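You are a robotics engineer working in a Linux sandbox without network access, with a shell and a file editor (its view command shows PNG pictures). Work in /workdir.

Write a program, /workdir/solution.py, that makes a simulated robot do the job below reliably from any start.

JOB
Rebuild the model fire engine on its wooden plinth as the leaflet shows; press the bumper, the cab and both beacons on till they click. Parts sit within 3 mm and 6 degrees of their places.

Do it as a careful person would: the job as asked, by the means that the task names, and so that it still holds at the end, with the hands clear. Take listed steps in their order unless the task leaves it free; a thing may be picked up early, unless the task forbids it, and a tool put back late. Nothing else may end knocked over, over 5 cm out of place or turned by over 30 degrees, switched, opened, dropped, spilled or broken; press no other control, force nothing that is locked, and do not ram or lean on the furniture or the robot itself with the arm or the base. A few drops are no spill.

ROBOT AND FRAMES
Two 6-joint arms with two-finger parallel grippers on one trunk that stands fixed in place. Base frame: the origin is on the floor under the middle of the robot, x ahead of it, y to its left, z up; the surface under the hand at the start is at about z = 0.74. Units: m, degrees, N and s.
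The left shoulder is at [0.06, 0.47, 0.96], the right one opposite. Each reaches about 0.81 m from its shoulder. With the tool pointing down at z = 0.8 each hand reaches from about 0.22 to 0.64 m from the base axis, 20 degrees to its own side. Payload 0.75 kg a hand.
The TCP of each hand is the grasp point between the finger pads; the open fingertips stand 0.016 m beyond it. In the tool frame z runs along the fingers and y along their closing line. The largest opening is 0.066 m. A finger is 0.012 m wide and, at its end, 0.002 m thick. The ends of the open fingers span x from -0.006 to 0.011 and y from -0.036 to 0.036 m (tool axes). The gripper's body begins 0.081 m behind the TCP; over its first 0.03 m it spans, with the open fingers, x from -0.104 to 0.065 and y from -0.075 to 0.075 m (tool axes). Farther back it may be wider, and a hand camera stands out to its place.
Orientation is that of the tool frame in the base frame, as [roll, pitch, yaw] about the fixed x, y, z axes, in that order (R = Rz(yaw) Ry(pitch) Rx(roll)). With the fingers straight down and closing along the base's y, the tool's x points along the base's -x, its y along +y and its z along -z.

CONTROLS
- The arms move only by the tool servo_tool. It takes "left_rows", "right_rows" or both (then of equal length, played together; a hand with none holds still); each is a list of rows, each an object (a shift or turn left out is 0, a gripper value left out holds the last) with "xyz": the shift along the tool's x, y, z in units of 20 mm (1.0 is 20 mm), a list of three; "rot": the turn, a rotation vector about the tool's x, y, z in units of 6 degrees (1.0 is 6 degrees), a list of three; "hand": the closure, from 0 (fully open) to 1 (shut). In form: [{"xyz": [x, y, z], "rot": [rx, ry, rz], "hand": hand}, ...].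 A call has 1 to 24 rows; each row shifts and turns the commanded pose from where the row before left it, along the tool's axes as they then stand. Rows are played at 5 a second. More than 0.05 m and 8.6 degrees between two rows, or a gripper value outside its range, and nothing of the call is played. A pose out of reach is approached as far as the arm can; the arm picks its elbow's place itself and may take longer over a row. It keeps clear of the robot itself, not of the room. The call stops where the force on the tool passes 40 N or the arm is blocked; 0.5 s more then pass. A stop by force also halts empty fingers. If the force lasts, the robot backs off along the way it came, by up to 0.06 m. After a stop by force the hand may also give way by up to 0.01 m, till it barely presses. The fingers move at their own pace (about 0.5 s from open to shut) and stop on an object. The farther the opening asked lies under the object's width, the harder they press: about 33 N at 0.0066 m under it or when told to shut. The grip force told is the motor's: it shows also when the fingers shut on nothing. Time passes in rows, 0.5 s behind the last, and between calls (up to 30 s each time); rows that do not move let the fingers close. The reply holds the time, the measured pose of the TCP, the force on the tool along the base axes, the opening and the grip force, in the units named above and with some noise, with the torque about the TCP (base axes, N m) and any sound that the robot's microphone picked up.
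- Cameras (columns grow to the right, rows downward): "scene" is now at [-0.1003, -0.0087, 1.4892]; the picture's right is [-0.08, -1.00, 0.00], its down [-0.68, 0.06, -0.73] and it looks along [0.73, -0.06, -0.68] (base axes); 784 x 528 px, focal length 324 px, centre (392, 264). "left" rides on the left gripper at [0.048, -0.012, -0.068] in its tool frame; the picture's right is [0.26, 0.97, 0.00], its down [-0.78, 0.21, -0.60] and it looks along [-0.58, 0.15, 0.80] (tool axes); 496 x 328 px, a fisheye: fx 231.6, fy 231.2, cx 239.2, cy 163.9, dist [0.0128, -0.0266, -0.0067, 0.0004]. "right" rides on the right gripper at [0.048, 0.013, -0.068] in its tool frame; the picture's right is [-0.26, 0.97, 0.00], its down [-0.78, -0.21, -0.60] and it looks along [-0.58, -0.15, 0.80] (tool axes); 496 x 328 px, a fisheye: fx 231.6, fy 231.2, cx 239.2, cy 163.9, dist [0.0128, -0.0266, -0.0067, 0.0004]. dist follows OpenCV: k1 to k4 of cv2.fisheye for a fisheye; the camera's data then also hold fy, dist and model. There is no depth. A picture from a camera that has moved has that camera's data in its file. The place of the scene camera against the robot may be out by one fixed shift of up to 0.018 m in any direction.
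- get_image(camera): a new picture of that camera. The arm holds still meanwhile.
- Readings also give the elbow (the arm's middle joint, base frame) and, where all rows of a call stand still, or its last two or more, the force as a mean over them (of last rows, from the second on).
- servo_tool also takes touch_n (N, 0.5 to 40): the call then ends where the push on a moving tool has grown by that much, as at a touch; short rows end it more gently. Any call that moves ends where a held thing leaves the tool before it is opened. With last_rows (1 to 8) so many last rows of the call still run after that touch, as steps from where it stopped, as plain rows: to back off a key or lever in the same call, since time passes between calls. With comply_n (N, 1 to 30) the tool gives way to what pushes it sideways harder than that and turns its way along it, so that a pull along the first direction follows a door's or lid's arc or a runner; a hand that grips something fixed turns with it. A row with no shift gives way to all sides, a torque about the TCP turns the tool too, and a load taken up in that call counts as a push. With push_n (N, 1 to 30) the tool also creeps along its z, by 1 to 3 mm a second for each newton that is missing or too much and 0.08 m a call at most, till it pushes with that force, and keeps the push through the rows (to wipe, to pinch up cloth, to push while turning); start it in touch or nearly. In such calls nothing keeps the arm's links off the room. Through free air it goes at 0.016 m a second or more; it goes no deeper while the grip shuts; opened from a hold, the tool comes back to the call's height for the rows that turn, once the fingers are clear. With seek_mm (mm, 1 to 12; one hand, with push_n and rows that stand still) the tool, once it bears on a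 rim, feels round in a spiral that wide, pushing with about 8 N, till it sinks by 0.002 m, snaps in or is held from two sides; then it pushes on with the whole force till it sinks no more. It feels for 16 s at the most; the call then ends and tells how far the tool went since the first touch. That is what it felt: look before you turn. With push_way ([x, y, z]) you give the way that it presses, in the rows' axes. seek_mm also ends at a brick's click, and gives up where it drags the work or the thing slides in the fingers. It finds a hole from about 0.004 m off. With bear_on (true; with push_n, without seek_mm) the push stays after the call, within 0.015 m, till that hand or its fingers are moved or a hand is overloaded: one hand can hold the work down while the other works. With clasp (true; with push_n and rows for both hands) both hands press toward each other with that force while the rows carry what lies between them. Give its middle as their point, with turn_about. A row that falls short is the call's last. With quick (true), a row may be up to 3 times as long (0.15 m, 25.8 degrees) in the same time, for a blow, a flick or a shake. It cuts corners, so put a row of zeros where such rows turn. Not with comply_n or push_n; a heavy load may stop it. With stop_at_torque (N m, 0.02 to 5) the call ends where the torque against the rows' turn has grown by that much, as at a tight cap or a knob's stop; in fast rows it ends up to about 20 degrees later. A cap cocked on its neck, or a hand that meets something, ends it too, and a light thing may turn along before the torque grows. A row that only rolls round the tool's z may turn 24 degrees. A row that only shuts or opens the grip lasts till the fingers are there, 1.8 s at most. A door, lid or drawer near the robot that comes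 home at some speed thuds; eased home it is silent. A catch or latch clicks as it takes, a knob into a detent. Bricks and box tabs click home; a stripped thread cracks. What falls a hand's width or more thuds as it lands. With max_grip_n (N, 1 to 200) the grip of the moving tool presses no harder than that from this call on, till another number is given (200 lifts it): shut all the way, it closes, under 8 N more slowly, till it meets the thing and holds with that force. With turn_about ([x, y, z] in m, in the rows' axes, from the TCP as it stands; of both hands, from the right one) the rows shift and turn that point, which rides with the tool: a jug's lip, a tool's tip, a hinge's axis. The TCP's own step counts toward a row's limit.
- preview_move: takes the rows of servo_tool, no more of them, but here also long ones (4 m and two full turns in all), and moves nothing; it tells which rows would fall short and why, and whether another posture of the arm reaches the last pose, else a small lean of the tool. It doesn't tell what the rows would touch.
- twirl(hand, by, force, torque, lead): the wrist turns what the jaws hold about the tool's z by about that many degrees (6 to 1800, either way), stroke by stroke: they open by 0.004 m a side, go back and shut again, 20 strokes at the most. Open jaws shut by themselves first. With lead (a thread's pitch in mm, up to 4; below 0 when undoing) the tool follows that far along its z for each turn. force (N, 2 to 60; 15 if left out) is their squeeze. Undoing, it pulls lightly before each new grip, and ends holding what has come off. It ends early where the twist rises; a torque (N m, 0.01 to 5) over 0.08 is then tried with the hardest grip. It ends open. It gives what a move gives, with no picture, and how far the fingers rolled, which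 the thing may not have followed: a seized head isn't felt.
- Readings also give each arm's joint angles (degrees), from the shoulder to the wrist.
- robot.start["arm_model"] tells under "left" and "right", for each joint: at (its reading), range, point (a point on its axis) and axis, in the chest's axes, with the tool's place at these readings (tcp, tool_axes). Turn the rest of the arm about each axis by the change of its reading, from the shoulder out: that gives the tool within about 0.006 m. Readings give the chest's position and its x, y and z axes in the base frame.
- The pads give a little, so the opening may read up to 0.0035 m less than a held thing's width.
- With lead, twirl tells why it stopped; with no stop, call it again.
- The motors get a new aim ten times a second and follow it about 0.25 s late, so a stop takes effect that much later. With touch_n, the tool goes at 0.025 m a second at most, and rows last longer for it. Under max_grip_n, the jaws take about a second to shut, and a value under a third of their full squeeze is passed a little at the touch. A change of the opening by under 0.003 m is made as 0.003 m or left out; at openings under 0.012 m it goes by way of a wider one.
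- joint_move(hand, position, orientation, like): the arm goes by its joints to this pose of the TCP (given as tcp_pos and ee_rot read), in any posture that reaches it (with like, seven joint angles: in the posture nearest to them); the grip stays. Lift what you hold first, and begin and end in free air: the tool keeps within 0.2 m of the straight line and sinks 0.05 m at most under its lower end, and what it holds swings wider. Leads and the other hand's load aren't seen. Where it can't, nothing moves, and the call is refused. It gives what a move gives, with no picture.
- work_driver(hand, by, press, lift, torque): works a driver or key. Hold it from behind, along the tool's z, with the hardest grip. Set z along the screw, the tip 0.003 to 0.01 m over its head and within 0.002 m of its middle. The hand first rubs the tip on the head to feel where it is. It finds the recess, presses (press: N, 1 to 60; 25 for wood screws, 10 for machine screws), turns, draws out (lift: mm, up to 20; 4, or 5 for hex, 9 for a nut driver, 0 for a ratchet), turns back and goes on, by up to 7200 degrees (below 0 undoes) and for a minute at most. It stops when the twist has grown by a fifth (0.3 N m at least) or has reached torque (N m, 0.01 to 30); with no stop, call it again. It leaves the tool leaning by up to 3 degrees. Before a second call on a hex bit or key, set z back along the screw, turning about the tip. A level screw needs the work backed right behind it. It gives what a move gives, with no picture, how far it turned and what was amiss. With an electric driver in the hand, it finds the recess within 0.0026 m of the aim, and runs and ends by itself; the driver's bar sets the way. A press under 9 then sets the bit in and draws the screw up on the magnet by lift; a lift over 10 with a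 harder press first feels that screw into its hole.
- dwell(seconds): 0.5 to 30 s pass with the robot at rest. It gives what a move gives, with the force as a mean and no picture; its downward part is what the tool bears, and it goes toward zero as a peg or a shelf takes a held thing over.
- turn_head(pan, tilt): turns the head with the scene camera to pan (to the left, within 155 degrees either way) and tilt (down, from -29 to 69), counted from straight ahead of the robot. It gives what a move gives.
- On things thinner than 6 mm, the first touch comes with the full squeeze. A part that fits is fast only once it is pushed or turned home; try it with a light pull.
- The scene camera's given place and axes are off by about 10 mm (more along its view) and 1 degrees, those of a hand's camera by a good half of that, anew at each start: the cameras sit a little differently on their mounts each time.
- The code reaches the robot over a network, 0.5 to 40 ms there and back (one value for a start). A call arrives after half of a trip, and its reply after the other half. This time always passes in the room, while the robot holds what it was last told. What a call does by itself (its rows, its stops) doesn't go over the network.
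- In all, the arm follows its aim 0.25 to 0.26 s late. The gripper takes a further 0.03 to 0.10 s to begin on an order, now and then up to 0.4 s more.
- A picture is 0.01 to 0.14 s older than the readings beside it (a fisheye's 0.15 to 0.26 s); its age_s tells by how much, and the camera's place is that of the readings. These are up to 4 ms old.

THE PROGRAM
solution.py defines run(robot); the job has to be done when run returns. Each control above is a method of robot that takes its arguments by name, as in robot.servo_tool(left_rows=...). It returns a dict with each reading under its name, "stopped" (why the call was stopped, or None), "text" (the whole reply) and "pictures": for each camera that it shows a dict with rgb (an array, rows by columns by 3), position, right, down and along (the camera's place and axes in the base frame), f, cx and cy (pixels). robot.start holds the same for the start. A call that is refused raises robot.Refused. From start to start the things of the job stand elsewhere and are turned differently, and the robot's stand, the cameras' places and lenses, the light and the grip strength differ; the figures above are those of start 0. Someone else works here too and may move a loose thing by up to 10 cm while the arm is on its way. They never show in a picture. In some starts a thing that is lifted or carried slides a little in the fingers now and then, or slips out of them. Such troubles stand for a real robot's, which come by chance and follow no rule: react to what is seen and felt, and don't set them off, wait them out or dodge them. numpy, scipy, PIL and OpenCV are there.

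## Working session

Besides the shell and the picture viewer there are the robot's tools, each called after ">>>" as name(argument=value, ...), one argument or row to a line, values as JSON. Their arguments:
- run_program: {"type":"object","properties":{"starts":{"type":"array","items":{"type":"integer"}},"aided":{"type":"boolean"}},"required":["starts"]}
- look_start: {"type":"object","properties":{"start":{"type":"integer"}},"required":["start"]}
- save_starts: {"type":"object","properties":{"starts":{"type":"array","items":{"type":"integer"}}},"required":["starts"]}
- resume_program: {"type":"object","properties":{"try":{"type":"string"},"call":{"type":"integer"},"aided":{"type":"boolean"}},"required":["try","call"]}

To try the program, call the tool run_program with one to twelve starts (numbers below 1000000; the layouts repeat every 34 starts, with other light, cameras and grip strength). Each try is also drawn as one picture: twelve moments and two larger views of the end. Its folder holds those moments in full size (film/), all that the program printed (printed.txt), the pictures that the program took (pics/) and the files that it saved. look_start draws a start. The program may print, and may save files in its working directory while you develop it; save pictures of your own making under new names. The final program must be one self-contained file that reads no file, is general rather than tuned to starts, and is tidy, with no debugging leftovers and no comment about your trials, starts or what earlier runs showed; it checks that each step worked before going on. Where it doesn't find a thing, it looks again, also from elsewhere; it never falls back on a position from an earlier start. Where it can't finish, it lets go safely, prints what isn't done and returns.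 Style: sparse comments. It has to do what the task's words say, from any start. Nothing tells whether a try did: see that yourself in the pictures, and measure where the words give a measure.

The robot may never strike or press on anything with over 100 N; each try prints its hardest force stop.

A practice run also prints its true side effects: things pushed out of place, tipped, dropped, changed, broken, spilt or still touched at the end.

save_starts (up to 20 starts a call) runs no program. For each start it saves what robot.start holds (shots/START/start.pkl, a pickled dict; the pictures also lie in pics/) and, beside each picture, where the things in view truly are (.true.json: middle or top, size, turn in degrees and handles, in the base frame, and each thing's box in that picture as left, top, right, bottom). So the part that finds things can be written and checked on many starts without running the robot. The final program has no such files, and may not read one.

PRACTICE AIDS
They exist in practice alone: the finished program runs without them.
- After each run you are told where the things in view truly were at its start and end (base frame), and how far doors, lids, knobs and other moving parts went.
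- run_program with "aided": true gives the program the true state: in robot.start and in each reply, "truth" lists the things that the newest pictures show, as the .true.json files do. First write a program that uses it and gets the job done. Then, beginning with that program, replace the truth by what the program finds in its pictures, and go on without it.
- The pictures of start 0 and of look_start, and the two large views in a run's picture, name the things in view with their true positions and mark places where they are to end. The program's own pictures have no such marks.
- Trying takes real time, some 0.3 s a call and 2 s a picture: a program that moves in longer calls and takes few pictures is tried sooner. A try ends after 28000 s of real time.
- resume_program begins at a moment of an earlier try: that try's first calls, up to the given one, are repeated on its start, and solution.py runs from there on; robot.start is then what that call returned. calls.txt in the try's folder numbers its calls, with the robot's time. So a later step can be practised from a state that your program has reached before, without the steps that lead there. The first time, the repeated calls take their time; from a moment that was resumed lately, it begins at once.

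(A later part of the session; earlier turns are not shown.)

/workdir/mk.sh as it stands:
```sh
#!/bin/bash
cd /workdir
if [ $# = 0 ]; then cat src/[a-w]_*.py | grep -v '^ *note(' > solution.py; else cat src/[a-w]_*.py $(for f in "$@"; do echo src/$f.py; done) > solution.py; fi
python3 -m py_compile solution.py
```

```bash
cd /workdir && cat src/k_look.py src/f_find.py
```

```text
# Looking round

# Views of the left half of the table: the spot looked at, the distance, the heading and the tilt.
SURVEY = [(-120, 370, 215, 0, 10), (40, 400, 215, 20, 15), (250, 400, 230, 0, 42), (270, 270, 240, -20, 45),
          (130, 300, 200, -30, 25), (90, 90, 260, -45, 25), (-60, 10, 230, -70, 35), (-110, 170, 200, -100, 10),
          (20, 210, 200, -60, 15), (-20, 300, 190, -40, 30)]
TALLEST = 62.0


class Bench:
    """The two arms and what they have seen."""

    def __init__(self, robot):
        self.robot, self.scene = robot, Scene()
        self.arms = [Arm(robot, side, pose(), self.scene) for side in ("left", "right")]
        self.built, self.clues, self.examined = {}, [], []

    @property
    def loose(self):
        placed = [*self.built.values(), *(arm.load.thing for arm in self.arms if arm.load)]
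        return [thing for thing in self.scene.things if thing.kind and thing not in placed]

    def lose(self, thing, near):
        self.scene.things.remove(thing)
        self.clues.append(np.r_[near[:2], 0])

    def look(self, arm, but=None):
        """A new picture. Parts that it shows to have left their places are forgotten."""
        pic = arm.appraise(arm.look())
        for thing in self.loose:
            if thing is not but and thing.gone(pic):
                note("   GONE", thing.kind.name, thing.centre, pic.n)
                self.lose(thing, thing.centre)
        return pic

    def note_strays(self, pic, near):
        """Takes anything unknown on the board near this spot for a clue, once."""
        for cells in blobs([self.scene.unexplained(pic)]):
            cells = cells[cells[:, 2] > 0]
            if len(cells) > 40 and np.linalg.norm(cells - near, axis=1).min() < 110 and all(
                    np.linalg.norm(cells - spot, axis=1).min() > 10 for spot in self.examined):
                note("   STRAY", cells.mean(0), len(cells), pic.n)
                self.examined.append(cells[len(cells) // 2])
                self.clues.append(self.examined[-1])

    def get_bearings(self):
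        """Takes the arms out of the head's view, and finds the board and what stands round it."""
        for arm in self.arms:
            arm.jump(inverse(arm.shoulder, raised(arm.reading, max(1000 - arm.reading[2, 3], 5)))[0])
            count = int(np.linalg.norm(offset(forward(arm.shoulder, arm.home), arm.reading)[:3]) / 30) + 2
            arm.parked = arm.play(np.linspace(arm.q, arm.home, count) - sag(arm.home))
        for pan, tilt in ((-4, 52), (10, 45), (-20, 45), (0, 62)):
            self.robot.turn_head(pan=pan, tilt=tilt)
            self.robot.dwell(seconds=0.5)
            self.overview = Picture(self.robot.get_image(camera="scene")["pictures"]["scene"])
            board = find_board(self.overview)
            if board is not None:
                break
        else:
            raise Defeat("the work board isn't in sight")
        for arm in self.arms:
            arm.cal = Calibration(arm.shoulder, arm.mount, inv(board))
        self.overview.T = inv(fit_board(self.overview, board)) @ self.overview.told
        self.easel, self.scene.midline = Thing(EASEL, find_easel(self.overview)), inv(board)[1, 3]
        self.scene.things += [self.easel, Thing(WALL, pose()), Thing(FOOT, inv(board))]

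    def park(self, but=None):
        for arm in self.arms:
            if arm is not but and not arm.parked:
                arm.travel(arm.tool_at(arm.home))
                arm.parked = True

    def survey(self):
        """Pictures of the whole table. They also tell how each arm truly stands and where its fingers are."""
        everything, self.scene.floor = [], TALLEST
        for arm in self.arms:
            self.park(but=arm)
            arm.grip(OPEN)
            pictures = []
            for x, y, distance, heading, tilt in SURVEY:
                _, tool = arm.vantage(np.array([x, arm.outward * y, 0]), distance, lambda headings, tilts: (
                    wrap(headings - arm.outward * heading * DEG) / 0.5) ** 2 + ((tilts - tilt * DEG) / 0.2) ** 2)
                if tool is not None and arm.route(arm.tool, tool):
                    arm.travel(tool)
                    pictures.append(arm.look())
            if arm.cal.sightings < 3:
                raise Defeat("the %s camera can't make out the board" % arm.side)
            arm.grip(20)
            arm.fit_fingers(pictures[-4:] + [arm.look()])
            arm.grip(OPEN)
            pictures = [pic for pic in pictures if pic.sure or pic.sightings >= 3]
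            for pic in pictures:
                arm.mask_fingers(pic)
            arm.appraise(*pictures)
            everything += pictures
        self.scene.floor = TABLE
        prior = spread(np.array([15, 15, 0.1]), np.array([0.1, 0.1, 4]))
        self.easel.T = self.scene.fit(self.easel, everything + [self.overview], prior, reaches=(9, 7, 5, 3, 2))[0]
        return everything

    def view(self, target, distance, tilt, earlier=(), floor=TABLE, across=(0, 0, 0)):
        """A new picture of the target, across this direction and unlike the earlier ones; None if no hand gets there."""
        def wish(headings, tilts):
            sight = np.c_[np.cos(headings) * np.sin(tilts), np.sin(headings) * np.sin(tilts), -np.cos(tilts)]
            return ((tilts - tilt * DEG) / 0.25) ** 2 + 12 * (sight @ across) ** 2 + sum(
                4 * np.exp(4 * (sight @ unit(target - pic.T[:3, 3]) - 1)) for pic in earlier)

        self.scene.floor = floor
        try:
            ways = [(*arm.vantage(target, distance, wish), arm) for arm in self.arms]
            _, tool, arm = min(ways, key=lambda way: way[0] + 2 * way[2].parked + 5 * bool(way[2].load))
            if tool is None:
                return None
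            self.park(but=arm)
            arm.travel(tool)
        except Trouble:
            return None
        finally:
            self.scene.floor = TABLE
        return self.look(arm)

    def find(self, kinds, pictures=()):
        """Looks round, first where the clues lead, till a part of each of these kinds is made out beyond doubt."""
        looked = [spot for i, spot in enumerate(self.clues) if all(np.linalg.norm(spot - other) > 80 for other in self.clues[:i])]
        pictures = [*pictures, *filter(None, [self.view(spot, 220, 15, floor=TALLEST) for spot in looked])]

        def weights(xy):
            def round_about(spot, radius):
                return np.exp(-((xy - spot[:2]) ** 2).sum(-1) / radius ** 2)

            weight = np.where((xy[..., 0] < 340) & (np.abs(xy[..., 1]) < 480), 1.0, 0.1)
            weight *= 0.02 + sum(round_about(spot, 140) for spot in self.clues)
            return weight * np.prod([1 - 0.9 * round_about(spot, 50) for spot in looked], 0)

        def sights(thing, distance=200, central=0.95):
            return [pic for pic in pictures if np.linalg.norm(pic.T[:3, 3] - thing.centre) < distance
                    and pic.shows(pic.project(thing.centre)) and pic.T[:3, 2] @ unit(thing.centre - pic.T[:3, 3]) > central]

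        for turns_left in range(24, -1, -1):
            found = self.scene.detect(kinds, pictures)
            # A part that was moved between the pictures shows only in the latest ones.
            if not found and len(pictures) > 4 and (found := self.scene.detect(kinds, pictures[-4:], 1.1)):
                pictures = pictures[-4:]
            doubtful = [thing for thing in found if len(sights(thing)) < 3 * thing.doubtful + (thing.lead < 0.08)
                        or len(sights(thing, 350, 0.7)) < 3]
            missing, sure = self.scene.missing(kinds), set(self.scene.things) - set(doubtful)
            note("find", len(pictures), "missing", [k.name for k in missing], [(t.kind.name, t.centre.round(), round(t.merit, 2), round(t.lead, 2)) for t in doubtful])
            if not turns_left or not missing and not doubtful:
                break
            views = [self.view(thing.centre, max(125, thing.shape.radius + 70), 42, sights(thing), across=thing.length)
                     for thing in sorted(doubtful, key=lambda thing: thing.centre[1])]
            if missing:
                target = self.scene.unseen(pictures, weights)
                earlier = [pic for pic in pictures if pic.shows(pic.project(target))][-2:]
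                views.append(self.view(target, 200, 15, earlier, TALLEST))
                looked.append(target)
                note("   looked at", target)
            elif not any(views):
                break
            pictures = pictures[-34:] if sure <= set(self.scene.things) else []
            pictures += filter(None, views)
            self.scene.things = [thing for thing in self.scene.things if thing not in doubtful]
        self.clues = []


# Telling the parts from the table

# How each paint looks beside the mat, in shade and in light: log red / green, log blue / green, log brightness.
LOOKS = {
    RED: [(1.3, 0.0, -0.75, 0.5, 0.1, 0.35), (2.0, 0.08, -0.45, 0.45, 0.1, 0.3)],
    AMBER: [(0.95, -1.0, -0.2, 0.3, 0.45, 0.25), (0.82, -0.7, 0.3, 0.2, 0.3, 0.25)],
    YELLOW: [(0.55, -0.9, -0.3, 0.2, 0.35, 0.3), (0.52, -0.55, 0.35, 0.15, 0.25, 0.3)],
    BRASS: [(0.1, -0.7, -0.65, 0.18, 0.35, 0.35), (0.47, -0.5, 0.05, 0.12, 0.3, 0.35)],
    CHROME: [(0.1, 0.02, -0.3, 0.15, 0.04, 0.3), (0.34, 0.09, 0.45, 0.04, 0.035, 0.35)],
    GREY: [(0.3, 0.06, -0.05, 0.07, 0.03, 0.3), (0.35, 0.1, 0.75, 0.025, 0.02, 0.2)],
    WHITE: [(0.28, 0.03, 0.05, 0.08, 0.03, 0.3), (0.37, 0.08, 0.92, 0.025, 0.02, 0.12)],
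    CREAM: [(0.39, 0.0, 0.35, 0.07, 0.05, 0.3), (0.42, -0.05, 0.82, 0.03, 0.035, 0.15)],
    BLACK: [(0.35, 0.07, -0.8, 0.15, 0.06, 0.35), (0.37, 0.12, -0.35, 0.04, 0.04, 0.2)],
    SEAT: [(0.62, -0.18, -0.35, 0.12, 0.08, 0.3), (0.61, -0.14, 0.09, 0.05, 0.05, 0.2)],
    WOOD: [(0.45, -0.1, -0.8, 0.15, 0.12, 0.3), (0.58, 0.0, -0.2, 0.07, 0.04, 0.25)],
    GLASS: [(0.5, 0.0, -0.8, 0.4, 0.15, 0.4), (1.1, 0.0, -0.7, 0.5, 0.15, 0.4)],
    MAT: [(0.0, 0.0, -0.25, 0.035, 0.025, 0.2), (0.01, 0.0, 0.03, 0.04, 0.02, 0.12)],
    TOP: [(0.395, 0.015, 0.55, 0.022, 0.018, 0.2), (0.39, 0.03, 0.8, 0.018, 0.013, 0.1)],
}
FIELD = np.array([[-184.0, -530], [400, 530]])
ANY, CELL = MAT, 2.0


def ground(xy):
    return np.where((np.abs(xy[..., :2]) < BOARD).all(-1), 0.0, TABLE)


def tints(pic):
    log = np.log(blur(pic.rgb, 0.8) + 10)
    return np.stack([log[..., 0] - log[..., 1], log[..., 2] - log[..., 1], log.mean(2)], 2)


def likelihood(paint, colour):
    looks = np.array(LOOKS[paint], np.float32)
    return sum((1 + (((colour - m[:3]) / m[3:]) ** 2).sum(-1) / 6) ** -4.5 / m[3:].prod() for m in looks)


def paint_evidence(pic):
    """For each pixel, from -1 to 1, how much more it looks like each paint (last: any) than like the bare table."""
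    colour = (tints(pic) - pic.mat).astype(np.float32)
    on_board, on_table = pic.on_level(pic.pixels), pic.on_level(pic.pixels, TABLE)
    board = (np.abs(on_board[..., :2]) < BOARD).all(2)
    table = ~board & (np.abs(on_table[..., :2]) > BOARD).any(2) & ((on_table[..., :2] > FIELD[0]) & (on_table[..., :2] < FIELD[1])).all(2)
    board, table = grown(board, -2) & pic.free, grown(table, -2) & pic.free
    inner = grown(table, -2).astype(np.float32)

    def smoothed(image, sigma):
        return blur(image * inner[..., None], sigma) / (blur(inner, sigma)[..., None] + 1e-6)

    evidence = np.zeros((*board.shape, ANY + 1), np.float16)
    for region, paint in ((board, MAT), (table, TOP)):
        c, detail = colour[region], 0.0
        if paint == TOP and len(c) > 2000:
            c = c - np.clip(np.median(c, 0) - LOOKS[TOP][1][:3], -0.04, 0.04)
            detail = smoothed(np.abs(smoothed(colour, 0.6) - smoothed(colour, 3)), 1.2)[region]
            detail = np.linalg.norm(detail / (np.median(detail, 0) + [0.001, 0.001, 0.004]), axis=1, keepdims=True)
            detail = np.clip(3 * (detail - 2.5), 0, 8) * inner[region, None]
        likely = np.stack([likelihood(p, c) for p in range(ANY)], 1)
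        best = likely.max(1, keepdims=True)
        thing = np.tanh((np.log((0.3 * best + 0.3) / likelihood(paint, c)[:, None]) + detail) / 4)
        match = np.c_[np.sqrt(likely / best), np.ones(len(c))]
        evidence[region] = np.where(thing > 0, thing * (0.15 + 0.85 * match), thing)
    return evidence


def evidence_at(pic, points, paints):
    uv = np.rint(pic.project(points)).astype(int)
    u, v = np.clip(uv[..., 0], 0, pic.free.shape[1] - 1), np.clip(uv[..., 1], 0, pic.free.shape[0] - 1)
    return pic.evidence[v, u, paints].astype(np.float32) * pic.free[v, u]


def sharpness(pic, points):
    """How much a picture counts at these points: more the nearer and the steeper."""
    sight = pic.T[:3, 3] - points
    distance = np.linalg.norm(sight, axis=-1)
    return np.minimum(200 / distance, 1.5) ** 2 * np.clip(sight[..., 2] / distance, 0, 1)


def plan_view(pictures):
    """A map of the table: its cells, the evidence of a thing on each, and how well each was seen."""
    xy = np.stack(np.meshgrid(*(np.arange(*FIELD[:, j], CELL) for j in (0, 1)), indexing="ij"), 2)
    cells = np.dstack([xy, ground(xy) + 5])
    total, seen = np.zeros((2, *xy.shape[:2]))
    for pic in pictures:
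        evidence = evidence_at(pic, cells, ANY)
        weight = sharpness(pic, cells) * (evidence != 0)
        total, seen = total + weight * evidence, seen + weight
    return cells, total / (seen + 0.1), seen


def blobs(pictures):
    """The cells of each patch of the table on which something lies."""
    cells, evidence, _ = plan_view(pictures)
    count, labels = cv2.connectedComponents(grown(blur(evidence, 0.7) > 0.2, 1).astype(np.uint8))
    return [cells[labels == k] for k in range(1, count) if np.maximum(evidence[labels == k], 0).sum() * CELL ** 2 > 25]


def best_views(pictures, points, most=4):
    worth = [(sharpness(pic, points) * pic.shows(pic.project(points))).mean() for pic in pictures]
    return [pictures[i] for i in np.argsort(worth)[::-1][:most] if worth[i] > 0.15 * max(worth)]


def search(kind, pictures, centre, reach):
    """Tries every rest, turn and shift of a part near the centre. Gives the peaks, best first, as (score, pose)."""
    shape, level = kind.shape, float(ground(centre))
    cell = CELL if shape.radius < 25 else 2 * CELL
    n = int(reach / cell)
    side = n + int((2 * shape.radius + 10) / cell)
    steps = np.arange(-side, side + 1) * cell
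    flat = np.stack(np.meshgrid(centre[0] + steps, centre[1] + steps, level + 8, indexing="ij"), 3)[:, :, 0]
    paints, views = kind.paints, []
    for pic in pictures:
        maps = np.zeros((ANY, len(steps), len(steps)), np.float32)
        maps[paints] = evidence_at(pic, flat[None], paints[:, None, None]) * sharpness(pic, np.r_[centre, level])
        views.append((pic.T[:3, 3], np.lib.stride_tricks.sliding_window_view(maps, (2 * n + 1,) * 2, (1, 2))))
    peaks = []
    for R in kind.rests:
        fold = len(kind.spins) if abs(R[2, 2]) > 0.9 else 1
        count = int(np.ceil(max(0.7 * shape.radius, 16) / fold))
        tries = []
        for yaw in np.arange(count) * 2 * np.pi / fold / count:
            T = pose([*centre, level + np.abs(R[2]) @ shape.size / 2], rz(yaw) @ R) @ pose(-shape.middle)
            scores = 0
            for eye, windows in views:
                points, paint, area = shape.aspect(T, eye, 80)
                d = apply(T, points) - eye
                xy = eye[:2] - centre + d[:, :2] * ((level + 8 - eye[2]) / np.minimum(d[:, 2:], -1))
                i, j = np.rint(xy / cell + side - n).astype(int).clip(0, 2 * (side - n)).T
                scores = scores + area * windows[paint, i, j].sum(0)
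            shift = (np.array(divmod(scores.argmax(), 2 * n + 1)) - n) * cell
            tries.append((scores.max(), pose([*shift, 0]) @ T))
        near = range(-max(count * fold // 12, 1), max(count * fold // 12, 1) + 1)
        peaks += [t for k, t in enumerate(tries) if t[0] >= max(tries[(k + d) % count][0] for d in near)]
    return sorted(peaks, key=lambda peak: -peak[0])


def colour_score(shape, poses, pictures):
    """For poses that lie close together: the area that looks like the shape, less what doesn't, and the area in sight."""
    score = area = np.zeros(len(poses))
    for pic in pictures:
        points, paints, each = shape.aspect(poses[0], pic.T[:3, 3], 400)
        evidence = evidence_at(pic, np.array([apply(T, points) for T in poses]), paints)
        weight = each * sharpness(pic, apply(poses[0], shape.middle))
        score, area = score + weight * evidence.sum(1), area + weight * (evidence != 0).sum(1)
    return score, area


def red_match(shape, T, pictures):
    """How well the shape's red falls where the pictures are red."""
    rows = []
    for pic in pictures:
        points, paints, _ = shape.aspect(T, pic.T[:3, 3], 400)
        uv = pic.project(apply(T, points))
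        r, g, _ = sample(pic.smooth, uv).T
        weight = pic.shows(uv) * sharpness(pic, apply(T, shape.middle))
        rows.append(np.c_[paints == RED, np.maximum(r - 1.2 * g, 0) / (r + g + 20), weight + 1e-9])
    rows = np.vstack(rows)
    cov = np.cov(rows[:, :2].T, aweights=rows[:, 2]) + np.diag([0.005, 0.0003])
    return cov[0, 1] / np.sqrt(cov[0, 0] * cov[1, 1])


def climb(shape, T, pictures):
    """Shifts and turns a lying shape to where its colours suit best."""
    for step in (4, 2, 1) if shape.radius > 25 else (1,):
        moves = step * np.vstack([np.zeros(6), *(s * np.diag([1, 1, 0, 0, 0, 1 / shape.radius])[[0, 1, 5]] for s in (1, -1))])
        for _ in range(6):
            tries = [nudge(T @ pose(shape.middle), move) @ pose(-shape.middle) for move in moves]
            best = colour_score(shape, tries, pictures)[0].argmax()
            T = tries[best]
            if best == 0:
                break
    return T
```

```bash
cd /workdir && cat src/h_arm.py; cat fake2.py | head -80
```

```text
# Moving an arm

OPEN = 66.0
LOWEST, HIGHEST = np.array([[-100, -95, 29, -160, 18, -165], [100, 68.5, 170, 160, 120, 165]]) * DEG
BIG = np.array([False, True, True, False, False, False])
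STIFFNESS = 7 / DEG  # of the big joints, in N m


class Trouble(Exception):
    """Something didn't go as planned."""


class Defeat(Exception):
    """The job can't be finished."""


def sag(q):
    return (np.array([0, 1.3 * gravity_load(q)[1], 0.65, 0, 0, 0])) * DEG


def stiction(q):
    return np.array([0.17, 0.2 + 0.65 * abs(gravity_load(q)[1]), 0.3, 0.2, 0.2, 0.2]) * DEG


class Arm:
    """One arm. Its poses are the gripper's true ones in the world frame."""

    def __init__(self, robot, side, world_from_base, scene):
        self.robot, self.side, self.scene = robot, side, scene
        self.outward = 1 if side == "left" else -1
        self.shoulder = np.array([60, 470 * self.outward, 960.0])
        self.home = inverse(self.shoulder, pose((290, 480 * self.outward, 990), ry(np.pi)))[0]
        self.sounds = ""
        self.read(robot.start)
        self.mount = inv(self.reading) @ Picture(robot.start["pictures"][side]).told
        self.cal = Calibration(self.shoulder, self.mount, world_from_base)
        self.trim, self.told = np.zeros(6), None
        self.load, self.finger_margin, self.parked, self.mats = None, None, False, []

    def read(self, reply):
        turned = Rotation.from_euler("xyz", reply[self.side + "_ee_rot"], degrees=True).as_matrix()
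        self.reading = pose(1000 * np.array(reply[self.side + "_tcp_pos"]), turned)
        self.q = inverse(self.shoulder, self.reading)[0]
        self.width = 1000 * reply[self.side + "_gripper_width"]
        self.reply = reply
        self.sounds += reply.get("heard") or ""

    @property
    def tool(self):
        return self.tool_at(self.q)

    def tool_at(self, q):
        return self.cal.camera(q) @ inv(self.mount)

    @property
    def clicked(self):
        return self.sounds.endswith("snap")

    @property
    def hand(self):
        """The gripper as things that are in the other arm's way."""
        return [Thing(BODY, self.tool)] + [Thing(FINGER, T) for T in finger_poses(self.tool, self.width)]

    def levers(self, q, point):
        """How a point of the tool moves with each joint."""
        return np.array([apply(self.tool_at(q + d), point) - apply(self.tool_at(q), point) for d in np.eye(6) * 1e-4]).T * 1e4

    def joints(self, tool):
        return self.cal.joints(tool @ self.mount)

    def strain(self, tools, upright=1.0):
        """How awkward these tool poses are; infinite where out of reach."""
        q, span = self.cal.true_joints(tools @ self.mount)
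        q = q - self.cal.x[:6]
        lean = np.arccos(np.clip(-tools[..., 2, 2], -1, 1))
        cost = (upright * (lean / (30 * DEG)) ** 2 + (np.maximum(span - 540, 0) / 35) ** 2 + 0.3 * (q[..., 5] / np.pi) ** 2
                + (np.maximum(np.maximum(LOWEST - q, q - HIGHEST) / (15 * DEG) + 1, 0) ** 2).sum(-1))
        return np.where(((q > LOWEST) & (q < HIGHEST)).all(-1), cost, np.inf)

    def jump(self, q):
        """Goes by the joints to these readings; this also makes the commanded pose known."""
        self.told = forward(self.shoulder, q - sag(q))
        angles = Rotation.from_matrix(self.told[:3, :3]).as_euler("xyz", degrees=True)
        try:
            self.read(self.robot.joint_move(hand=self.side, position=(self.told[:3, 3] / 1000).tolist(), orientation=angles.tolist()))
        except self.robot.Refused:
            self.told = forward(self.shoulder, self.q - sag(self.q))

    def play(self, commands, **options):
        """Commands these joint angles in turn. False if the robot stopped short."""
        rows = []
        for q in commands:
            goal = forward(self.shoulder, np.clip(q, LOWEST - 7 * DEG, HIGHEST + 4 * DEG))
            whole = offset(goal, self.told)
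            count = int(max(np.linalg.norm(whole[:3]) / 48, np.linalg.norm(whole[3:]) / (8.3 * DEG))) + 1
            for _ in range(count):
                step = whole.reshape(2, 3) @ self.told[:3, :3] / count
                rows.append({"xyz": (step[0] / 20).tolist(), "rot": (step[1] / (6 * DEG)).tolist()})
                self.told = nudge(self.told, whole / count)
        return all(self.send(rows[i:i + 24], **options) for i in range(0, len(rows), 24))

    def send(self, rows, **options):
        self.read(self.robot.servo_tool(**{self.side + "_rows": rows}, **options))
        if self.reply["stopped"]:
            self.told = self.reading
            if self.load:
                self.read(self.robot.servo_tool(**{self.side + "_rows": [{"hand": 1}]}) | {"stopped": self.reply["stopped"]})
        if self.load and self.width < 1.2:
            raise Trouble("the %s slipped out" % self.load.thing.kind.name)
        return not self.reply["stopped"]

    def grip(self, opening, **options):
        return self.send([{"hand": 1 - opening / OPEN}, {}], **options)

    def glide(self, corners, pace=35.0, rest=1):
        """Runs through these poses on straight legs, easing into each."""
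        commands, start, q0 = [], self.tool, self.q
        for corner in corners:
            q1 = self.joints(corner)
            count = int(1.3 * max(np.linalg.norm((corner - start)[:3, 3]) / pace, np.abs(q1 - q0).max() / (8 * DEG))) + 1
            for u in np.arange(1, count + 1) / count:
                q = self.joints(self.between(start, corner, 0.5 * u + 0.25 * (1 - np.cos(np.pi * u))))
                commands.append(q - sag(q) + self.trim + np.clip((q1 - q0) / DEG, -1, 1) * stiction(q))
            start, q0 = corner, q1
        going = self.play(commands + commands[-1:] * rest)
        lag = self.q - sag(self.q) - inverse(self.shoulder, self.told)[0]
        if going and (np.abs(lag) > stiction(self.q) + 1.2 * DEG).any() and self.room(self.tool) > 8:
            self.trim[:] = 0
            self.jump(self.q)
        return going

    def between(self, a, b, u):
        q = self.joints(a) * (1 - u) + self.joints(b) * u
        return pose(a[:3, 3] * (1 - u) + b[:3, 3] * u, self.tool_at(q)[:3, :3])

    def room(self, tool):
        skip = [self.load.thing] if self.load else []
        gap = self.scene.hand_gap(tool, self.width, skip, 20)
        return min(gap, self.scene.gap(self.load.thing.shape, tool @ self.load.place, skip, 20)) if self.load else gap

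    def clear(self, a, b, margin):
        count = int(max(np.linalg.norm((b - a)[:3, 3]) / 15, np.abs(self.joints(b) - self.joints(a)).max() / (7 * DEG))) + 2
        return all(self.room(self.between(a, b, u)) > margin for u in np.linspace(0, 1, count))

    def route(self, start, goal):
        """Up, across at the lowest height that is free, and down."""
        least = 90 if np.linalg.norm((goal - start)[:2, 3]) > 60 and not self.load else 0
        for margin, height in itertools.product((16, 7), max(start[2, 3], goal[2, 3], least) + np.arange(0, 180, 20)):
            a, b = raised(start, height - start[2, 3]), raised(goal, height - goal[2, 3])
            if self.clear(a, b, margin) and all(self.clear(low, high, min(self.room(low) - 2, 4)) for low, high in ((start, a), (goal, b))):
                return [a, b, goal]
        return None

    def travel(self, goal):
        start = self.tool
        corners = self.route(start, goal)
        if corners is None:
            hub = pose((-60, 250 * self.outward, 200), ry(np.pi))
            legs = self.route(start, hub), self.route(hub, goal)
            if None in legs:
                raise Trouble("no free way for the %s hand" % self.side)
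            corners = legs[0] + legs[1]
        corners = [c for c, last in zip(corners, [start] + corners) if np.abs(c - last).max() > 1e-3] or [goal]
        self.parked = False
        if not self.glide(corners):
            raise Trouble("the %s arm was stopped on its way" % self.side)

    def step(self, goal, point=PAD, learn=True):
        """One small move toward the goal against the joints' friction. The big joints make up for the wrist."""
        q = self.joints(goal)
        moves = np.abs(q - self.q) > np.array([0, 0, 0, 0.3, 0.3, 0.25]) * DEG
        q = np.where(moves, q, self.q)
        J = self.levers(q, point)[:, :3]
        q[:3] += np.linalg.solve(J, apply(goal, point) - apply(self.tool_at(q), point))
        moves[:3] = np.abs(q - self.q)[:3] * np.linalg.norm(J, axis=0) > 0.25
        going = self.play([q - sag(q) + self.trim + moves * np.sign(q - self.q) * stiction(q)])
        if learn:
            self.trim = np.clip(self.trim + moves * np.clip(0.6 * (q - self.q), -0.3 * DEG, 0.3 * DEG), -DEG, DEG)
        return going

    def relax(self):
        return self.play([self.q - sag(self.q) + self.trim])

    def miss(self, goal, point=PAD):
        return apply(self.tool, point) - apply(goal, point)

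    def settle(self, goal, point=PAD, within=0.6, tries=10):
        for _ in range(tries):
            miss = self.miss(goal, point)
            if np.hypot(*miss[:2]) < within and abs(miss[2]) < 1.5 * within and np.linalg.norm(offset(self.tool, goal)[3:]) < 0.7 * DEG:
                return True
            self.step(goal, point)
        return False

    def lower(self, goal, point, within):
        """Leans down a little till the point is at the goal's height."""
        for dz in (0, -1, -2, -3):
            if self.miss(goal, point)[2] > within:
                self.step(raised(goal, dz), point, learn=False)

    def thread(self, goal, point, mouth, floor):
        """Lowers a point gently through a narrow place that lies so high over its goal, to 'floor' or till it is held up.

        Till it is through it keeps to its arc round the shoulder, so that it doesn't matter when that joint slips.
        """
        arc = self.levers(self.q, point)[:, 1]
        arc, dz, waits = arc / arc[2] - UP, mouth + 2, 0
        for _ in range(60):
            miss = self.miss(goal, point)
            height, askew = miss[2], np.linalg.norm(offset(self.tool, goal)[3:]) / DEG
            aside = np.hypot(*(miss - arc * (height - mouth))[:2])
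            if dz == mouth + 2 and waits < 10 and (aside > 0.4 or askew > 0.7 or not mouth + 0.5 < height < mouth + 3.2):
                waits += 1
            elif height < floor or dz < -2 or dz < min(height - 5.2, mouth - 3):
                break
            elif height > mouth - 0.5 and aside > 0.6 and waits < 15:
                waits, dz = waits + 1, max(dz, mouth + 0.5)
            else:
                dz -= 1.5
            self.step(pose(UP * dz + arc * (dz - mouth) * (height > mouth - 1.5)) @ goal, point, learn=dz > 1 and height < dz + 4.5)
            note("   down %.1f" % dz, self.miss(goal, point), offset(self.tool, goal)[3:] / DEG, self.reply[self.side + "_force"])
        return self.miss(goal, point)[2]

    def press(self, point, spot):
        """Bears straight down on the spot, harder and harder and with a little rocking, till it clicks or the point slips off."""
        start, hold = self.q, np.zeros(6)
        rocking = np.array([(0, 0, 0, a, b, 0) for a, b in ((1, 0), (0, 1), (-1, 0), (0, -1), (0, 0))]) * 0.6 * DEG
        for force, sway in ((6, 0), (10, 0), (14, 0), (18, 0), (18, 1), (22, 0), (26, 0), (26, 1), (30, 0)):
            miss = apply(self.tool, point) - spot
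            if self.clicked or miss[2] < -3 or np.hypot(*miss[:2]) > 3.2:
                break
            torques = -np.r_[1.2 * miss[:2], force] @ self.levers(self.q, point) / 1000
            lead = torques / STIFFNESS + np.sign(torques) * stiction(self.q)
            if not self.play(np.where(BIG, self.q + lead, start + hold) - sag(self.q) + (rocking if sway else np.zeros((2, 6)))):
                break
            hold += np.clip(start - self.q, -DEG, DEG)
            note("   press", force, sway, (self.q - start) / DEG, apply(self.tool, point) - spot, self.reply[self.side + "_force"], self.sounds)
        self.relax()

    def vantage(self, target, distance, wish):
        """The cost and pose of the best free view of the target. wish(headings, tilts) rates the ways to look."""
        ways = np.array(list(itertools.product(np.arange(0, 360, 10) * DEG, np.arange(0, 56, 7) * DEG, (1, 1.2, 1.45))))
        tools = np.array([pose(target, rz(heading) @ ry(np.pi - tilt)) @ pose((0, 0, -distance * farther), ry(36 * DEG))
                          for heading, tilt, farther in ways]) @ pose(-self.mount[:3, 3])
        costs = wish(ways[:, 0], ways[:, 1]) + 6 * (ways[:, 2] - 1) + self.strain(tools, 0.1)

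        def check(i):
            free = self.room(tools[i]) > 14 and not self.scene.blocks(apply(tools[i], self.mount[:3, 3]), target)
            return 0 if free else np.inf, tools[i]

        return (cheapest(costs, check, 400) or (None, np.inf, None))[1:]

    def look(self):
        self.read(self.robot.dwell(seconds=0.5))
        pic = Picture(self.robot.get_image(camera=self.side)["pictures"][self.side])
        sight = sight_grid(pic, self.cal.camera(self.q), self.cal.doubt(self.q))
        if sight:
            self.cal.learn(self.q, *sight)
        pic.T, pic.sure, pic.sightings, pic.opening = self.cal.camera(self.q), bool(sight), self.cal.sightings, self.width
        if self.finger_margin:
            self.mask_fingers(pic)
        return pic

    def appraise(self, *pictures):
        """Works out what in these pictures isn't the bare table, by the mat's colour in this camera."""
        for pic in pictures:
            mat = grown(pic.green, -3) & pic.free
            if mat.sum() > 3000:
                self.mats.append(np.median(tints(pic)[mat], 0))
        for pic in pictures:
            pic.mat = np.median(self.mats, 0)
            pic.evidence = paint_evidence(pic)
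        return pictures[-1]

    def mask_fingers(self, pic):
        for T in finger_poses(pic.T @ inv(self.mount), pic.opening):
            pic.free = (pic.free & ~grown(pic.covered(FINGER.solids[:1], T), self.finger_margin)
                        & ~grown(pic.covered(FINGER.solids[1:], T), 2 * self.finger_margin))

    def fit_fingers(self, pictures):
        """Finds how the camera sits against the fingers."""
        guess = inv(nudge(self.cal.mount, self.cal.x[12:18]))
        views = []
        for pic in pictures:
            tips = pic.seen_from(np.eye(4))
            for place in finger_poses(np.eye(4), pic.opening):
                cut = [(BLACK, block(BLACK, 25, (-10, 25), (-22, 30))[1])]
                views.append((tips.seen_from(np.eye(4), pic.frame & tips.covered(cut, guess @ place)), place, []))
        tool, _, share = fit_shape(FINGERTIP, guess, views, spread(2.5, 2.5), (14, 10, 7, 5, 3, 2, 2))
        self.mount, self.finger_margin = inv(tool), 3
        return share
# dry run with the scene given: checks the job code for slips of the pen
import sys; src=open('/workdir/fake.py').read().replace('run(Fake(int(sys.argv[1])))',''); exec(src)
import os; sys.path.insert(0,'/workdir'); os.chdir('/workdir'); import lay
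W,P=lay.layout(int(sys.argv[1])); os.chdir('/tmp/fk'); real=ns['Scene'].detect; calls=[]
def detect(self,kinds,pics,least=0):
    kinds=self.missing(kinds)
    calls.append(1); out=[]
    if len(calls)==2: return []
    for n,k,*_ in STEPS+[('chassis',CHASSIS)]:
        if list(Counter(kinds).elements()).count(k)>[t.kind for t in out].count(k):
            t=Thing(k.shape,resting(k.shape,P.get(n,pose((-100,30*len(out)-300,0)))),k); t.lead=1 if len(calls)>3 or n!='siren' else 0; out.append(t); self.things.append(t)
    return out
ns['Scene'].detect=detect; ns['Thing'].gone=lambda *a:False; ns['Bench'].note_strays=lambda *a:0; ns['Scene'].likeness=lambda *a:1.2; ns['Scene'].favours=lambda *a:0.; ns['red_match']=lambda *a:0.; ns['fit_shape']=lambda shape,T,*a,**k:(T,np.eye(6),.8)
_g=ns['Arm'].grip
def grip(self,o,**k):
    r=_g(self,o,**k)
    if k: w=float(NOTES[max(i for i,n in enumerate(NOTES) if 'PLAN' in n)].split('width ')[1].split()[0]); self.width=w; self.robot.robot.r[self.side+'_gripper_width']=w/1000
    return r
ns['Arm'].grip=grip; ns['stiction']=lambda q:np.zeros(6)
run(Fake(int(sys.argv[1])))
```

```bash
cd /workdir && ./mk.sh x_log && mkdir -p /tmp/fk && for s in 4 3; do timeout 280 ./py fake2.py $s 2>&1 | tail -3; grep -E "PLAN|onward|TROUBLE|Trace" /tmp/fk/notes.txt | head -14 | cut -c1-200; done
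```

```text
No click was heard from the beacon.
No click was heard from the beacon.
built 16 calls 1748 pictures 307 troubles []
[107] PLAN bumper right cost 13.8 width 6.7 opening 32.0 [153.96  -8.56   8.68] -> False False [ 0.2   0.31 -0.93]
[128]    onward ((6.440128748449819), ([0., 0., 1.]), ([ 0.35,  0.11, -0.93]))
[144] PLAN bumper left cost 1.4 width 22.6 opening 38.6 [-59.98  99.97   8.68] -> [ 72.  164.4  31. ] True [-0.08 -0.1  -0.99]
[344] PLAN headlight panel left cost 0.9 width 39.4 opening 55.4 [ 38.58 371.23   9.88] -> [ 72.  158.1  41.9] True [-0.04  0.13 -0.99]
[395] PLAN siren left cost 5.2 width 15.0 opening 32.0 [180.45 323.18   1.47] -> [ 41.8 164.3  41.9] True [ 0.13 -0.03 -0.99]
[445] PLAN bell left cost 1.5 width 11.6 opening 32.0 [128.09 339.03   8.35] -> [102.2 163.6  41.9] True [ 0.1   0.24 -0.97]
[495] PLAN interior left cost 1.6 width 42.6 opening 58.6 [-11.25 292.74  16.8 ] -> [ 72.  121.7  36. ] True [ 0.19  0.17 -0.97]
[546] PLAN cab left cost 2.0 width 57.4 opening 66.0 [-73.36 437.26  30.2 ] -> [ 72. 113.  36.] True [-0.29  0.25 -0.92]
[757] PLAN left beacon left cost 0.7 width 11.4 opening 32.0 [-64.37 306.67   6.95] -> [ 55.9 122.8  89.7] True [ 0.01 -0.26 -0.97]
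[949] PLAN right beacon left cost 3.4 width 11.4 opening 32.0 [-100.    -90.      6.95] -> [ 88.1 122.8  89.7] True [ 0.19 -0.33 -0.92]
[1135] PLAN engine cover left cost 10.7 width 32.0 opening 48.0 [-32.9  165.19  12.97] -> [-40.   120.     0.05] False [-0.  0. -1.]
[1169] PLAN engine cover right cost 6.4 width 32.0 opening 48.0 [-40.   120.    12.98] -> [72.  57.  48.2] True [ 0.11  0.6  -0.79]
[1223] PLAN cradle right cost 4.5 width 31.6 opening 47.6 [-119.43 -206.37   18.98] -> [72. 26. 64.] True [ 0.31 -0.39 -0.87]
[1281] PLAN ladder right cost 4.0 width 15.0 opening 32.0 [ 211.01 -228.61   -1.  ] -> [100. -40.  64.] True [ 0.34  0.17 -0.92]
No click was heard from the beacon.
No click was heard from the beacon.
built 16 calls 1758 pictures 309 troubles []
[140] PLAN bumper left cost 0.9 width 22.6 opening 38.6 [ 55.73 345.63   8.68] -> [ 72.  164.4  31. ] True [ 0.  0. -1.]
[338] PLAN headlight panel left cost 6.9 width 8.4 opening 32.0 [186.29 333.98   6.21] -> [-79.77  79.91   0.05] False [ 0.21 -0.24 -0.95]
[374] PLAN headlight panel left cost 0.2 width 39.4 opening 55.4 [-80.    80.     9.88] -> [ 72.  158.1  41.9] True [ 0.12 -0.04 -0.99]
[423] PLAN siren right cost 1.1 width 13.8 opening 32.0 [ -99.75 -240.      9.47] -> False False [-0.1   0.16 -0.98]
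[444]    onward ((6.343272273931459), ([0., 0., 1.]), ([-0.18,  0.06, -0.98]))
[460] PLAN siren left cost 1.9 width 15.0 opening 32.0 [-79.99  79.99   9.47] -> [ 41.8 164.3  41.9] True [ 0. -0. -1.]
[513] PLAN bell left cost 0.7 width 11.6 opening 32.0 [132.31 307.29   8.35] -> [102.2 163.6  41.9] True [-0.06  0.11 -0.99]
[563] PLAN interior left cost 1.1 width 42.6 opening 58.6 [-72.95 248.12  16.8 ] -> [ 72.  121.7  36. ] True [ 0.02  0.13 -0.99]
[615] PLAN cab left cost 1.4 width 57.4 opening 66.0 [ 76.85 451.44  28.27] -> [ 72. 113.  36.] True [ 0.26 -0.21 -0.94]
[833] PLAN left beacon left cost 0.4 width 11.4 opening 32.0 [-29.05 171.58   6.95] -> [ 55.9 122.8  89.7] True [ 0.07 -0.11 -0.99]
[1024] PLAN right beacon left cost 0.8 width 11.4 opening 32.0 [-46.47 298.05   6.95] -> [ 88.1 122.8  89.7] True [ 0.24  0.11 -0.97]
[1215] PLAN engine cover left cost 5.6 width 32.0 opening 48.0 [ -9.75 249.3   12.97] -> [72.  57.  48.2] True [-0.16 -0.2  -0.97]
[1267] PLAN cradle right cost 0.8 width 31.6 opening 47.6 [ -83.52 -245.58   18.98] -> [72. 26. 64.] True [-0.04  0.26 -0.97]
[1320] PLAN ladder right cost 0.2 width 15.0 opening 32.0 [ 111.25 -235.77    7.  ] -> [100. -40.  64.] True [ 0.13  0.03 -0.99]
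```

```bash
cd /workdir && cat src/g_scene.py
```

```text
# What is known of the table

class Thing:
    def __init__(self, shape, T, kind=None):
        self.shape, self.T, self.kind = shape, T, kind
        self.pictures, self.merit, self.lead = [], 2.0, 1.0

    @property
    def centre(self):
        return apply(self.T, self.shape.middle)

    @property
    def doubtful(self):
        return self.merit < 1.2 or self.lead < 0.15

    def gone(self, pic):
        """Whether the picture shows the bare table where it is thought to lie."""
        if apply(self.T, self.shape.corners)[:, 2].min() > 3 or sharpness(pic, self.centre) < 0.25:
            return False
        evidence = evidence_at(pic, apply(self.T, self.shape.aspect(self.T, pic.T[:3, 3], 200)[0]), ANY)
        return (evidence < -0.5).sum() > max(0.25 * len(evidence), 0.45 * np.count_nonzero(evidence))

    @property
    def length(self):
        """The direction of its longer side, or nothing for a round thing."""
        return self.T[:3, self.shape.size[:2].argmax()] * (np.ptp(self.shape.size[:2]) > 1)


class Scene:
    def __init__(self):
        self.board = Thing(Shape([block(MAT, *BOARD, (TABLE, 0))], 2), pose())
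        self.things, self.midline, self.floor = [self.board], 0.0, TABLE

    @contextlib.contextmanager
    def sharing(self, things):
        """Counts these things in for a while."""
        self.things += things
        try:
            yield
        finally:
            self.things = [thing for thing in self.things if thing not in things]

    def gap(self, shape, T, skip=(), within=12.0):
        """How far the shape at T is from the table and all on it, told up to 'within'."""
        best = min(apply(T, shape.corners)[:, 2].min() - self.floor, within)
        centre = apply(T, shape.middle)
        for thing in self.things:
            if thing not in skip and np.linalg.norm(thing.centre - centre) < thing.shape.radius + shape.radius + best:
                best = min(best, gap_between(shape, T, thing.shape, thing.T, within))
        return best

    def hand_gap(self, tool, opening, skip=(), within=12.0):
        fingers = min(self.gap(FINGER, T, skip, within) for T in finger_poses(tool, opening))
        return min(fingers, self.gap(BODY, tool, skip, within + 4) - 4)

    def blocks(self, eye, target):
        """Whether anything but what lies at the target stands in the line of sight."""
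        end = target + 12 * unit(eye - target)
        return any(thing.shape.hides(apply(inv(thing.T), eye), apply(inv(thing.T), [end]))[0]
                   for thing in self.things[1:] if np.linalg.norm(thing.centre - target) > 5)

    def screens(self, thing, eye):
        """The things that may stand between the eye and this one."""
        sight, out = thing.centre - eye, []
        for other in self.things[1:]:
            t = np.clip((other.centre - eye) @ sight / (sight @ sight), 0, 1)
            if other is not thing and np.linalg.norm(eye + t * sight - other.centre) < other.shape.radius + thing.shape.radius:
                out.append((other.shape, other.T))
        return out

    def hidden(self, thing, pic):
        """Where in the picture other things stand before this one."""
        mask, eye = pic.covered(thing.shape.solids, thing.T), pic.T[:3, 3]
        rays = pic.ray(pic.pixels[mask]) @ pic.T[:3, :3].T
        own, *others = (shape.cast(apply(inv(T), eye), rays @ T[:3, :3])[0]
                        for shape, T in [(thing.shape, thing.T), *self.screens(thing, eye)])
        mask[mask] = np.isfinite(own) & (np.min([own, *others], 0) < own - 1)
        return grown(mask, 3)

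    def fit(self, thing, pictures, prior, **options):
        views = [(pic, np.eye(4), self.screens(thing, pic.T[:3, 3])) for pic in pictures]
        return fit_shape(thing.shape, thing.T, views, prior, **options)

    def refit(self, thing, pictures, prior, reaches=(3, 2), stride=2.5):
        """Moves the thing to its best fit, also trying from places beside it. Gives the share of its outline that is met."""
        T, _, share = self.fit(thing, pictures, prior, reaches=reaches)
        for _ in range(3):
            tries = []
            for axis, sign in itertools.product(np.argsort(np.abs(T[2, :3]))[:2], (1, -1)):
                thing.T = T @ pose(sign * stride * np.eye(3)[axis])
                for reach in ((4, 3), (2,)):
                    thing.T, _, met = self.fit(thing, pictures, prior, reaches=reach)
                tries.append((met, thing.T))
            met, best = max(tries, key=lambda pair: pair[0])
            if met < np.clip(0.8, share + 0.07, share + 0.25):
                break
            share, T = met, best
        thing.T = T
        return share

    def unexplained(self, pic, skip=()):
        """The picture without the things that are known."""
        free = pic.free
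        for thing in self.things[1:]:
            if thing not in skip:
                free = free & ~grown(pic.covered(thing.shape.solids, thing.T), 4 if thing.kind else 9)
        view = pic.seen_from(pic.T, free)
        view.whole = pic
        return view

    def likeness(self, thing, pic):
        """How well a picture bears out that the thing lies where it is thought to."""
        (score,), (area,) = colour_score(thing.shape, [thing.T], [self.unexplained(pic, [thing])])
        return score / max(area, 1) + self.fit(thing, [pic], spread(0.01, 0.01), reaches=(2,))[2]

    def favours(self, pic, thing, A, B=None):
        """From -1 to 1, how much better the picture's colours suit the thing at A than at B, or than its absence."""
        places = [T for T in (A, B) if T is not None]
        cover = np.any([pic.covered(thing.shape.solids, T) for T in places], 0) & pic.free
        uv, eye = pic.pixels[cover][thinned(cover.sum(), 1500)], pic.T[:3, 3]
        rays = pic.ray(uv) @ pic.T[:3, :3].T

        def over(shape, T, depths, paints):
            depth, paint, _ = shape.cast(apply(inv(T), eye), rays @ T[:3, :3], T[2, :3])
            return np.minimum(depth, depths), np.where(depth < depths, paint, paints)

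        behind = np.full(len(uv), np.inf), np.full(len(uv), TOP)
        for other in self.things:
            behind = behind if other is thing else over(other.shape, other.T, *behind)
        a, b = ((behind if T is None else over(thing.shape, T, *behind))[1] for T in (A, B))
        i = np.flatnonzero((a != b) & (np.minimum(a, b) >= 0))
        colour = sample(tints(pic), uv) - pic.mat
        logs = np.log([likelihood(paint, colour) + 0.3 for paint in LOOKS])
        return np.tanh((logs[a[i], i] - logs[b[i], i]) / 3).sum() / (len(i) + 10)

    def unseen(self, pictures, weights):
        """Where to look next: at what lies unexplained, else at the table that has been seen least."""
        cells, evidence, seen = plan_view([self.unexplained(pic) for pic in pictures])
        need = weights(cells[..., :2]) * (np.maximum(1 - seen / 0.4, 0) + 60 * (evidence > 0.25))
        for thing in self.things[1:]:
            need *= thing.shape.distance(apply(inv(thing.T), cells.reshape(-1, 3)), 9).reshape(need.shape) > 8
        need = blur(need, 30 / CELL)
        return cells.reshape(-1, 3)[need.argmax()]

    def weigh(self, kind, peaks, views):
        """A loose part fitted from each of these poses, and from those that it is easily taken for."""
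        pictures, fits = [view.whole for view in views], []
        starts = [climb(kind.shape, resting(kind.shape, T), views) for T in peaks]
        starts += [T @ mistake for T in [T for T in starts if T[2, 2] > 0.9][:1] for mistake in kind.mistakes]
        for T in starts:
            fit = Thing(kind.shape, None, kind)
            for reaches in ((5, 3), (3, 2)):
                fit.T = resting(kind.shape, T)
                T, _, fit.share = self.fit(fit, pictures, rest_prior(fit, 3, 8), reaches=reaches)
            (fit.score,), (fit.area,) = colour_score(kind.shape, [T], views)
            fit.T, fit.pictures, fit.red = T, pictures, red_match(kind.shape, T, views)
            fits.append(fit)
        return fits

    def explain(self, kinds, cells, views):
        """The best fit of each kind that may be what lies on these cells."""
        centre, size, _ = cv2.minAreaRect(cells[:, :2].astype(np.float32))
        views = best_views(views, cells[thinned(len(cells), 50)], 4 + (max(size) > 150) * 2)
        hues = sum(np.maximum(evidence_at(pic, cells[:, None], np.arange(ANY)), 0).sum(0) for pic in views)
        peaks = {}
        for kind in kinds:
            length = kind.shape.size.max()
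            if 0.3 * max(size) < length < 2.2 * max(size) + 10 and hues[kind.paints].max() > 0.5 * hues.max():
                peaks[kind] = search(kind, views, np.array(centre), min(8 + abs(max(size) - length) / 2, 60))
        least = max([0.62 * found[0][0] for found in peaks.values()] + [10])
        fits = [self.weigh(kind, [T for score, T in found[:16] if score > least], views) for kind, found in peaks.items()]
        return [champion(some, max(fit.area for fit in sum(fits, []))) for some in fits if some]

    def missing(self, kinds):
        return list((Counter(kinds) - Counter(thing.kind for thing in self.things)).elements())

    def detect(self, kinds, pictures, least=0.8):
        """Finds the missing parts of these kinds among what lies unexplained in the pictures, and adds them."""
        kinds, found, known = self.missing(kinds), [], {}
        views = [self.unexplained(pic) for pic in pictures if kinds]
        while kinds and views:
            patches = blobs(views)
            worth, fits = np.zeros((len(patches), len(kinds))), {}
            for i, cells in enumerate(patches):
                key = (*np.rint(cells.mean(0) / 2), len(cells) // 8)
                if key not in known:
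                    known[key] = self.explain(set(kinds), cells, views)
                for fit, (j, kind) in itertools.product(known[key], enumerate(kinds)):
                    if fit.kind is kind and fit.merit > least:
                        worth[i, j], fits[i, j] = (fit.merit - 0.6) * fit.score ** 0.15, fit
            chosen = [fits[pair] for pair in zip(*linear_sum_assignment(-worth)) if pair in fits]
            if not chosen:
                break
            bar = min(max(fit.merit for fit in chosen) - 0.15, 1.25)
            for fit in sorted(chosen, key=lambda fit: -fit.score):
                if fit.merit >= bar and all(gap_between(fit.shape, fit.T, other.shape, other.T, 1) > -2 for other in found):
                    self.things.append(fit)
                    found.append(fit)
                    kinds.remove(fit.kind)
                    for view in views:
                        view.free = view.free & ~grown(view.covered(fit.shape.solids, fit.T), 4)
                elif fit.merit >= bar:
                    fit.merit = 0
        return found


def champion(fits, area):
    """The best of a part's fits. Its lead tells by how much it beats those in other poses."""
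    for fit in fits:
        fit.merit = fit.score / max(area, 1) + fit.share - 0.07 * (fit.T[2, 2] < 0.7) - 0.03 * (fit.T[2, 2] < -0.7)
    best = max(fits, key=lambda fit: fit.merit + 0.6 * fit.red)
    best.lead = min((best.merit - fit.merit + 0.6 * (best.red - fit.red) for fit in fits if fit.kind.differ(fit.T, best.T)), default=1)
    return best


def resting(shape, T):
    """The pose in which a thing with T's lower face lies there: flat, or across the board's edge."""
    R, centre = tilt_to(T[:3, :3] @ upper_side(T)) @ T[:3, :3], apply(T, shape.middle)
    beyond = np.abs(centre[:2]) - BOARD
    tips = [np.eye(3)]
    if -1 < beyond.max() < shape.radius:
        away = unit(np.maximum(beyond, 0) if beyond.min() > 0 else np.eye(2)[beyond.argmax()]) * np.sign(centre[:2])
        tips = [turn(np.cross(UP, [*away, 0]) * a * DEG) for a in range(30)]
    points = (shape.probes - shape.middle) @ np.swapaxes(np.array(tips) @ R, 1, 2)
    out = (np.abs(points[..., :2] + centre[:2]) - BOARD).max(2)
    heights = (np.clip(-8 * out, TABLE, 0) - points[..., 2]).max(1)
    k = np.argmin(heights + 0.002 * np.arange(len(tips)))
    return pose([*centre[:2], heights[k]], tips[k] @ R) @ pose(-shape.middle)


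def rest_prior(thing, shift, angle):
    """How a thing at rest can be off: freely along the table, hardly at all in height and tilt."""
    beyond = (np.abs(thing.centre[:2]) - BOARD).max()
    if np.abs(thing.T[2, :3]).max() < 0.9998 or abs(beyond) < 4:
        return spread(np.array([shift, shift, 1.0]), np.array([2.5, 2.5, angle]))
    return spread(np.array([shift, shift, 0.1]), np.array([0.1, 0.1, angle]))


def gap_between(a, A, b, B, within):
    relative = inv(B) @ A
    return min(b.distance(apply(relative, a.probes), within).min(), a.distance(apply(inv(relative), b.probes), within).min())


def find_board(pic):
    """The board's pose in the base frame, roughly, from the head's picture."""
    step, top = 4.0, 748.0
    x, y = np.meshgrid(np.arange(-100, 1000, step), np.arange(-800, 800, step))
    bright = blur(pic.rgb, 1.0).sum(2) > 1.5 * np.median(pic.rgb.sum(2)[pic.green]) if pic.green.any() else pic.green
    merit = np.where(pic.green, 1, np.where(bright, -0.7, 0)).astype(np.float32) * pic.free
    found = []
    for yaw in np.arange(-20, 20.1, 0.5) * DEG:
        cells = sample(merit, pic.project(np.stack([x, y, np.full_like(x, top)], 2) @ rz(yaw).T))
        cover = cv2.blur(cells, tuple(int(n) for n in 2 * BOARD / step), borderType=cv2.BORDER_CONSTANT)
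        best = cover > cover.max() - 0.002
        found.append((cover.max(), pose(rz(yaw) @ [x[best].mean(), y[best].mean(), top], rz(yaw))))
    cover, T = max(found, key=lambda pair: pair[0])
    return T if cover > 0.35 else None


def fit_board(pic, T):
    """Refines the board's pose by its outline, allowing for the play of the head camera's mount."""
    lever = np.eye(6)
    lever[:3, 3:] = np.cross(np.eye(3), T[:3, 3] - pic.T[:3, 3]).T
    doubt = lever @ np.linalg.inv(spread(12, 1.2)) @ lever.T + np.linalg.inv(spread(np.array([40, 40, 0.1]), np.array([0.01, 0.01, 5])))
    return fit_shape(Scene().board.shape, T, [(pic, np.eye(4), [])], np.linalg.inv(doubt), (10, 7, 5, 3, 2, 2), most=500)[0]


def find_easel(pic):
    """The pose of the leaflet's stand, by its print."""
    grey = np.log(pic.rgb.sum(2) + 30)
    printed = np.minimum(blur(np.abs(blur(grey, 0.6) - blur(grey, 2)), 2) / 0.025, 1)
    v, u = (a.ravel() for a in np.meshgrid(np.linspace(-0.09, 1.09, 14), np.linspace(-1.14, 1.14, 20)))
    weights = np.where((np.abs(u) < 1) & (np.abs(v - 0.5) < 0.5), 1, np.where(v > 0, -2, -0.5))
    sheet = np.c_[v * SHEET[0], u * SHEET[1], v * SHEET[2]]
    feet = np.array(list(itertools.product(np.arange(170, 420, 6), np.arange(-250, 250, 6), [TABLE])))
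    found = []
    for yaw in np.arange(-24, 25, 3) * DEG:
        scores = sample(printed, pic.project(sheet @ rz(yaw).T + feet[:, None])) @ weights
        found.append((scores.max(), pose(feet[scores.argmax()], rz(yaw))))
    return max(found, key=lambda pair: pair[0])[1]
```

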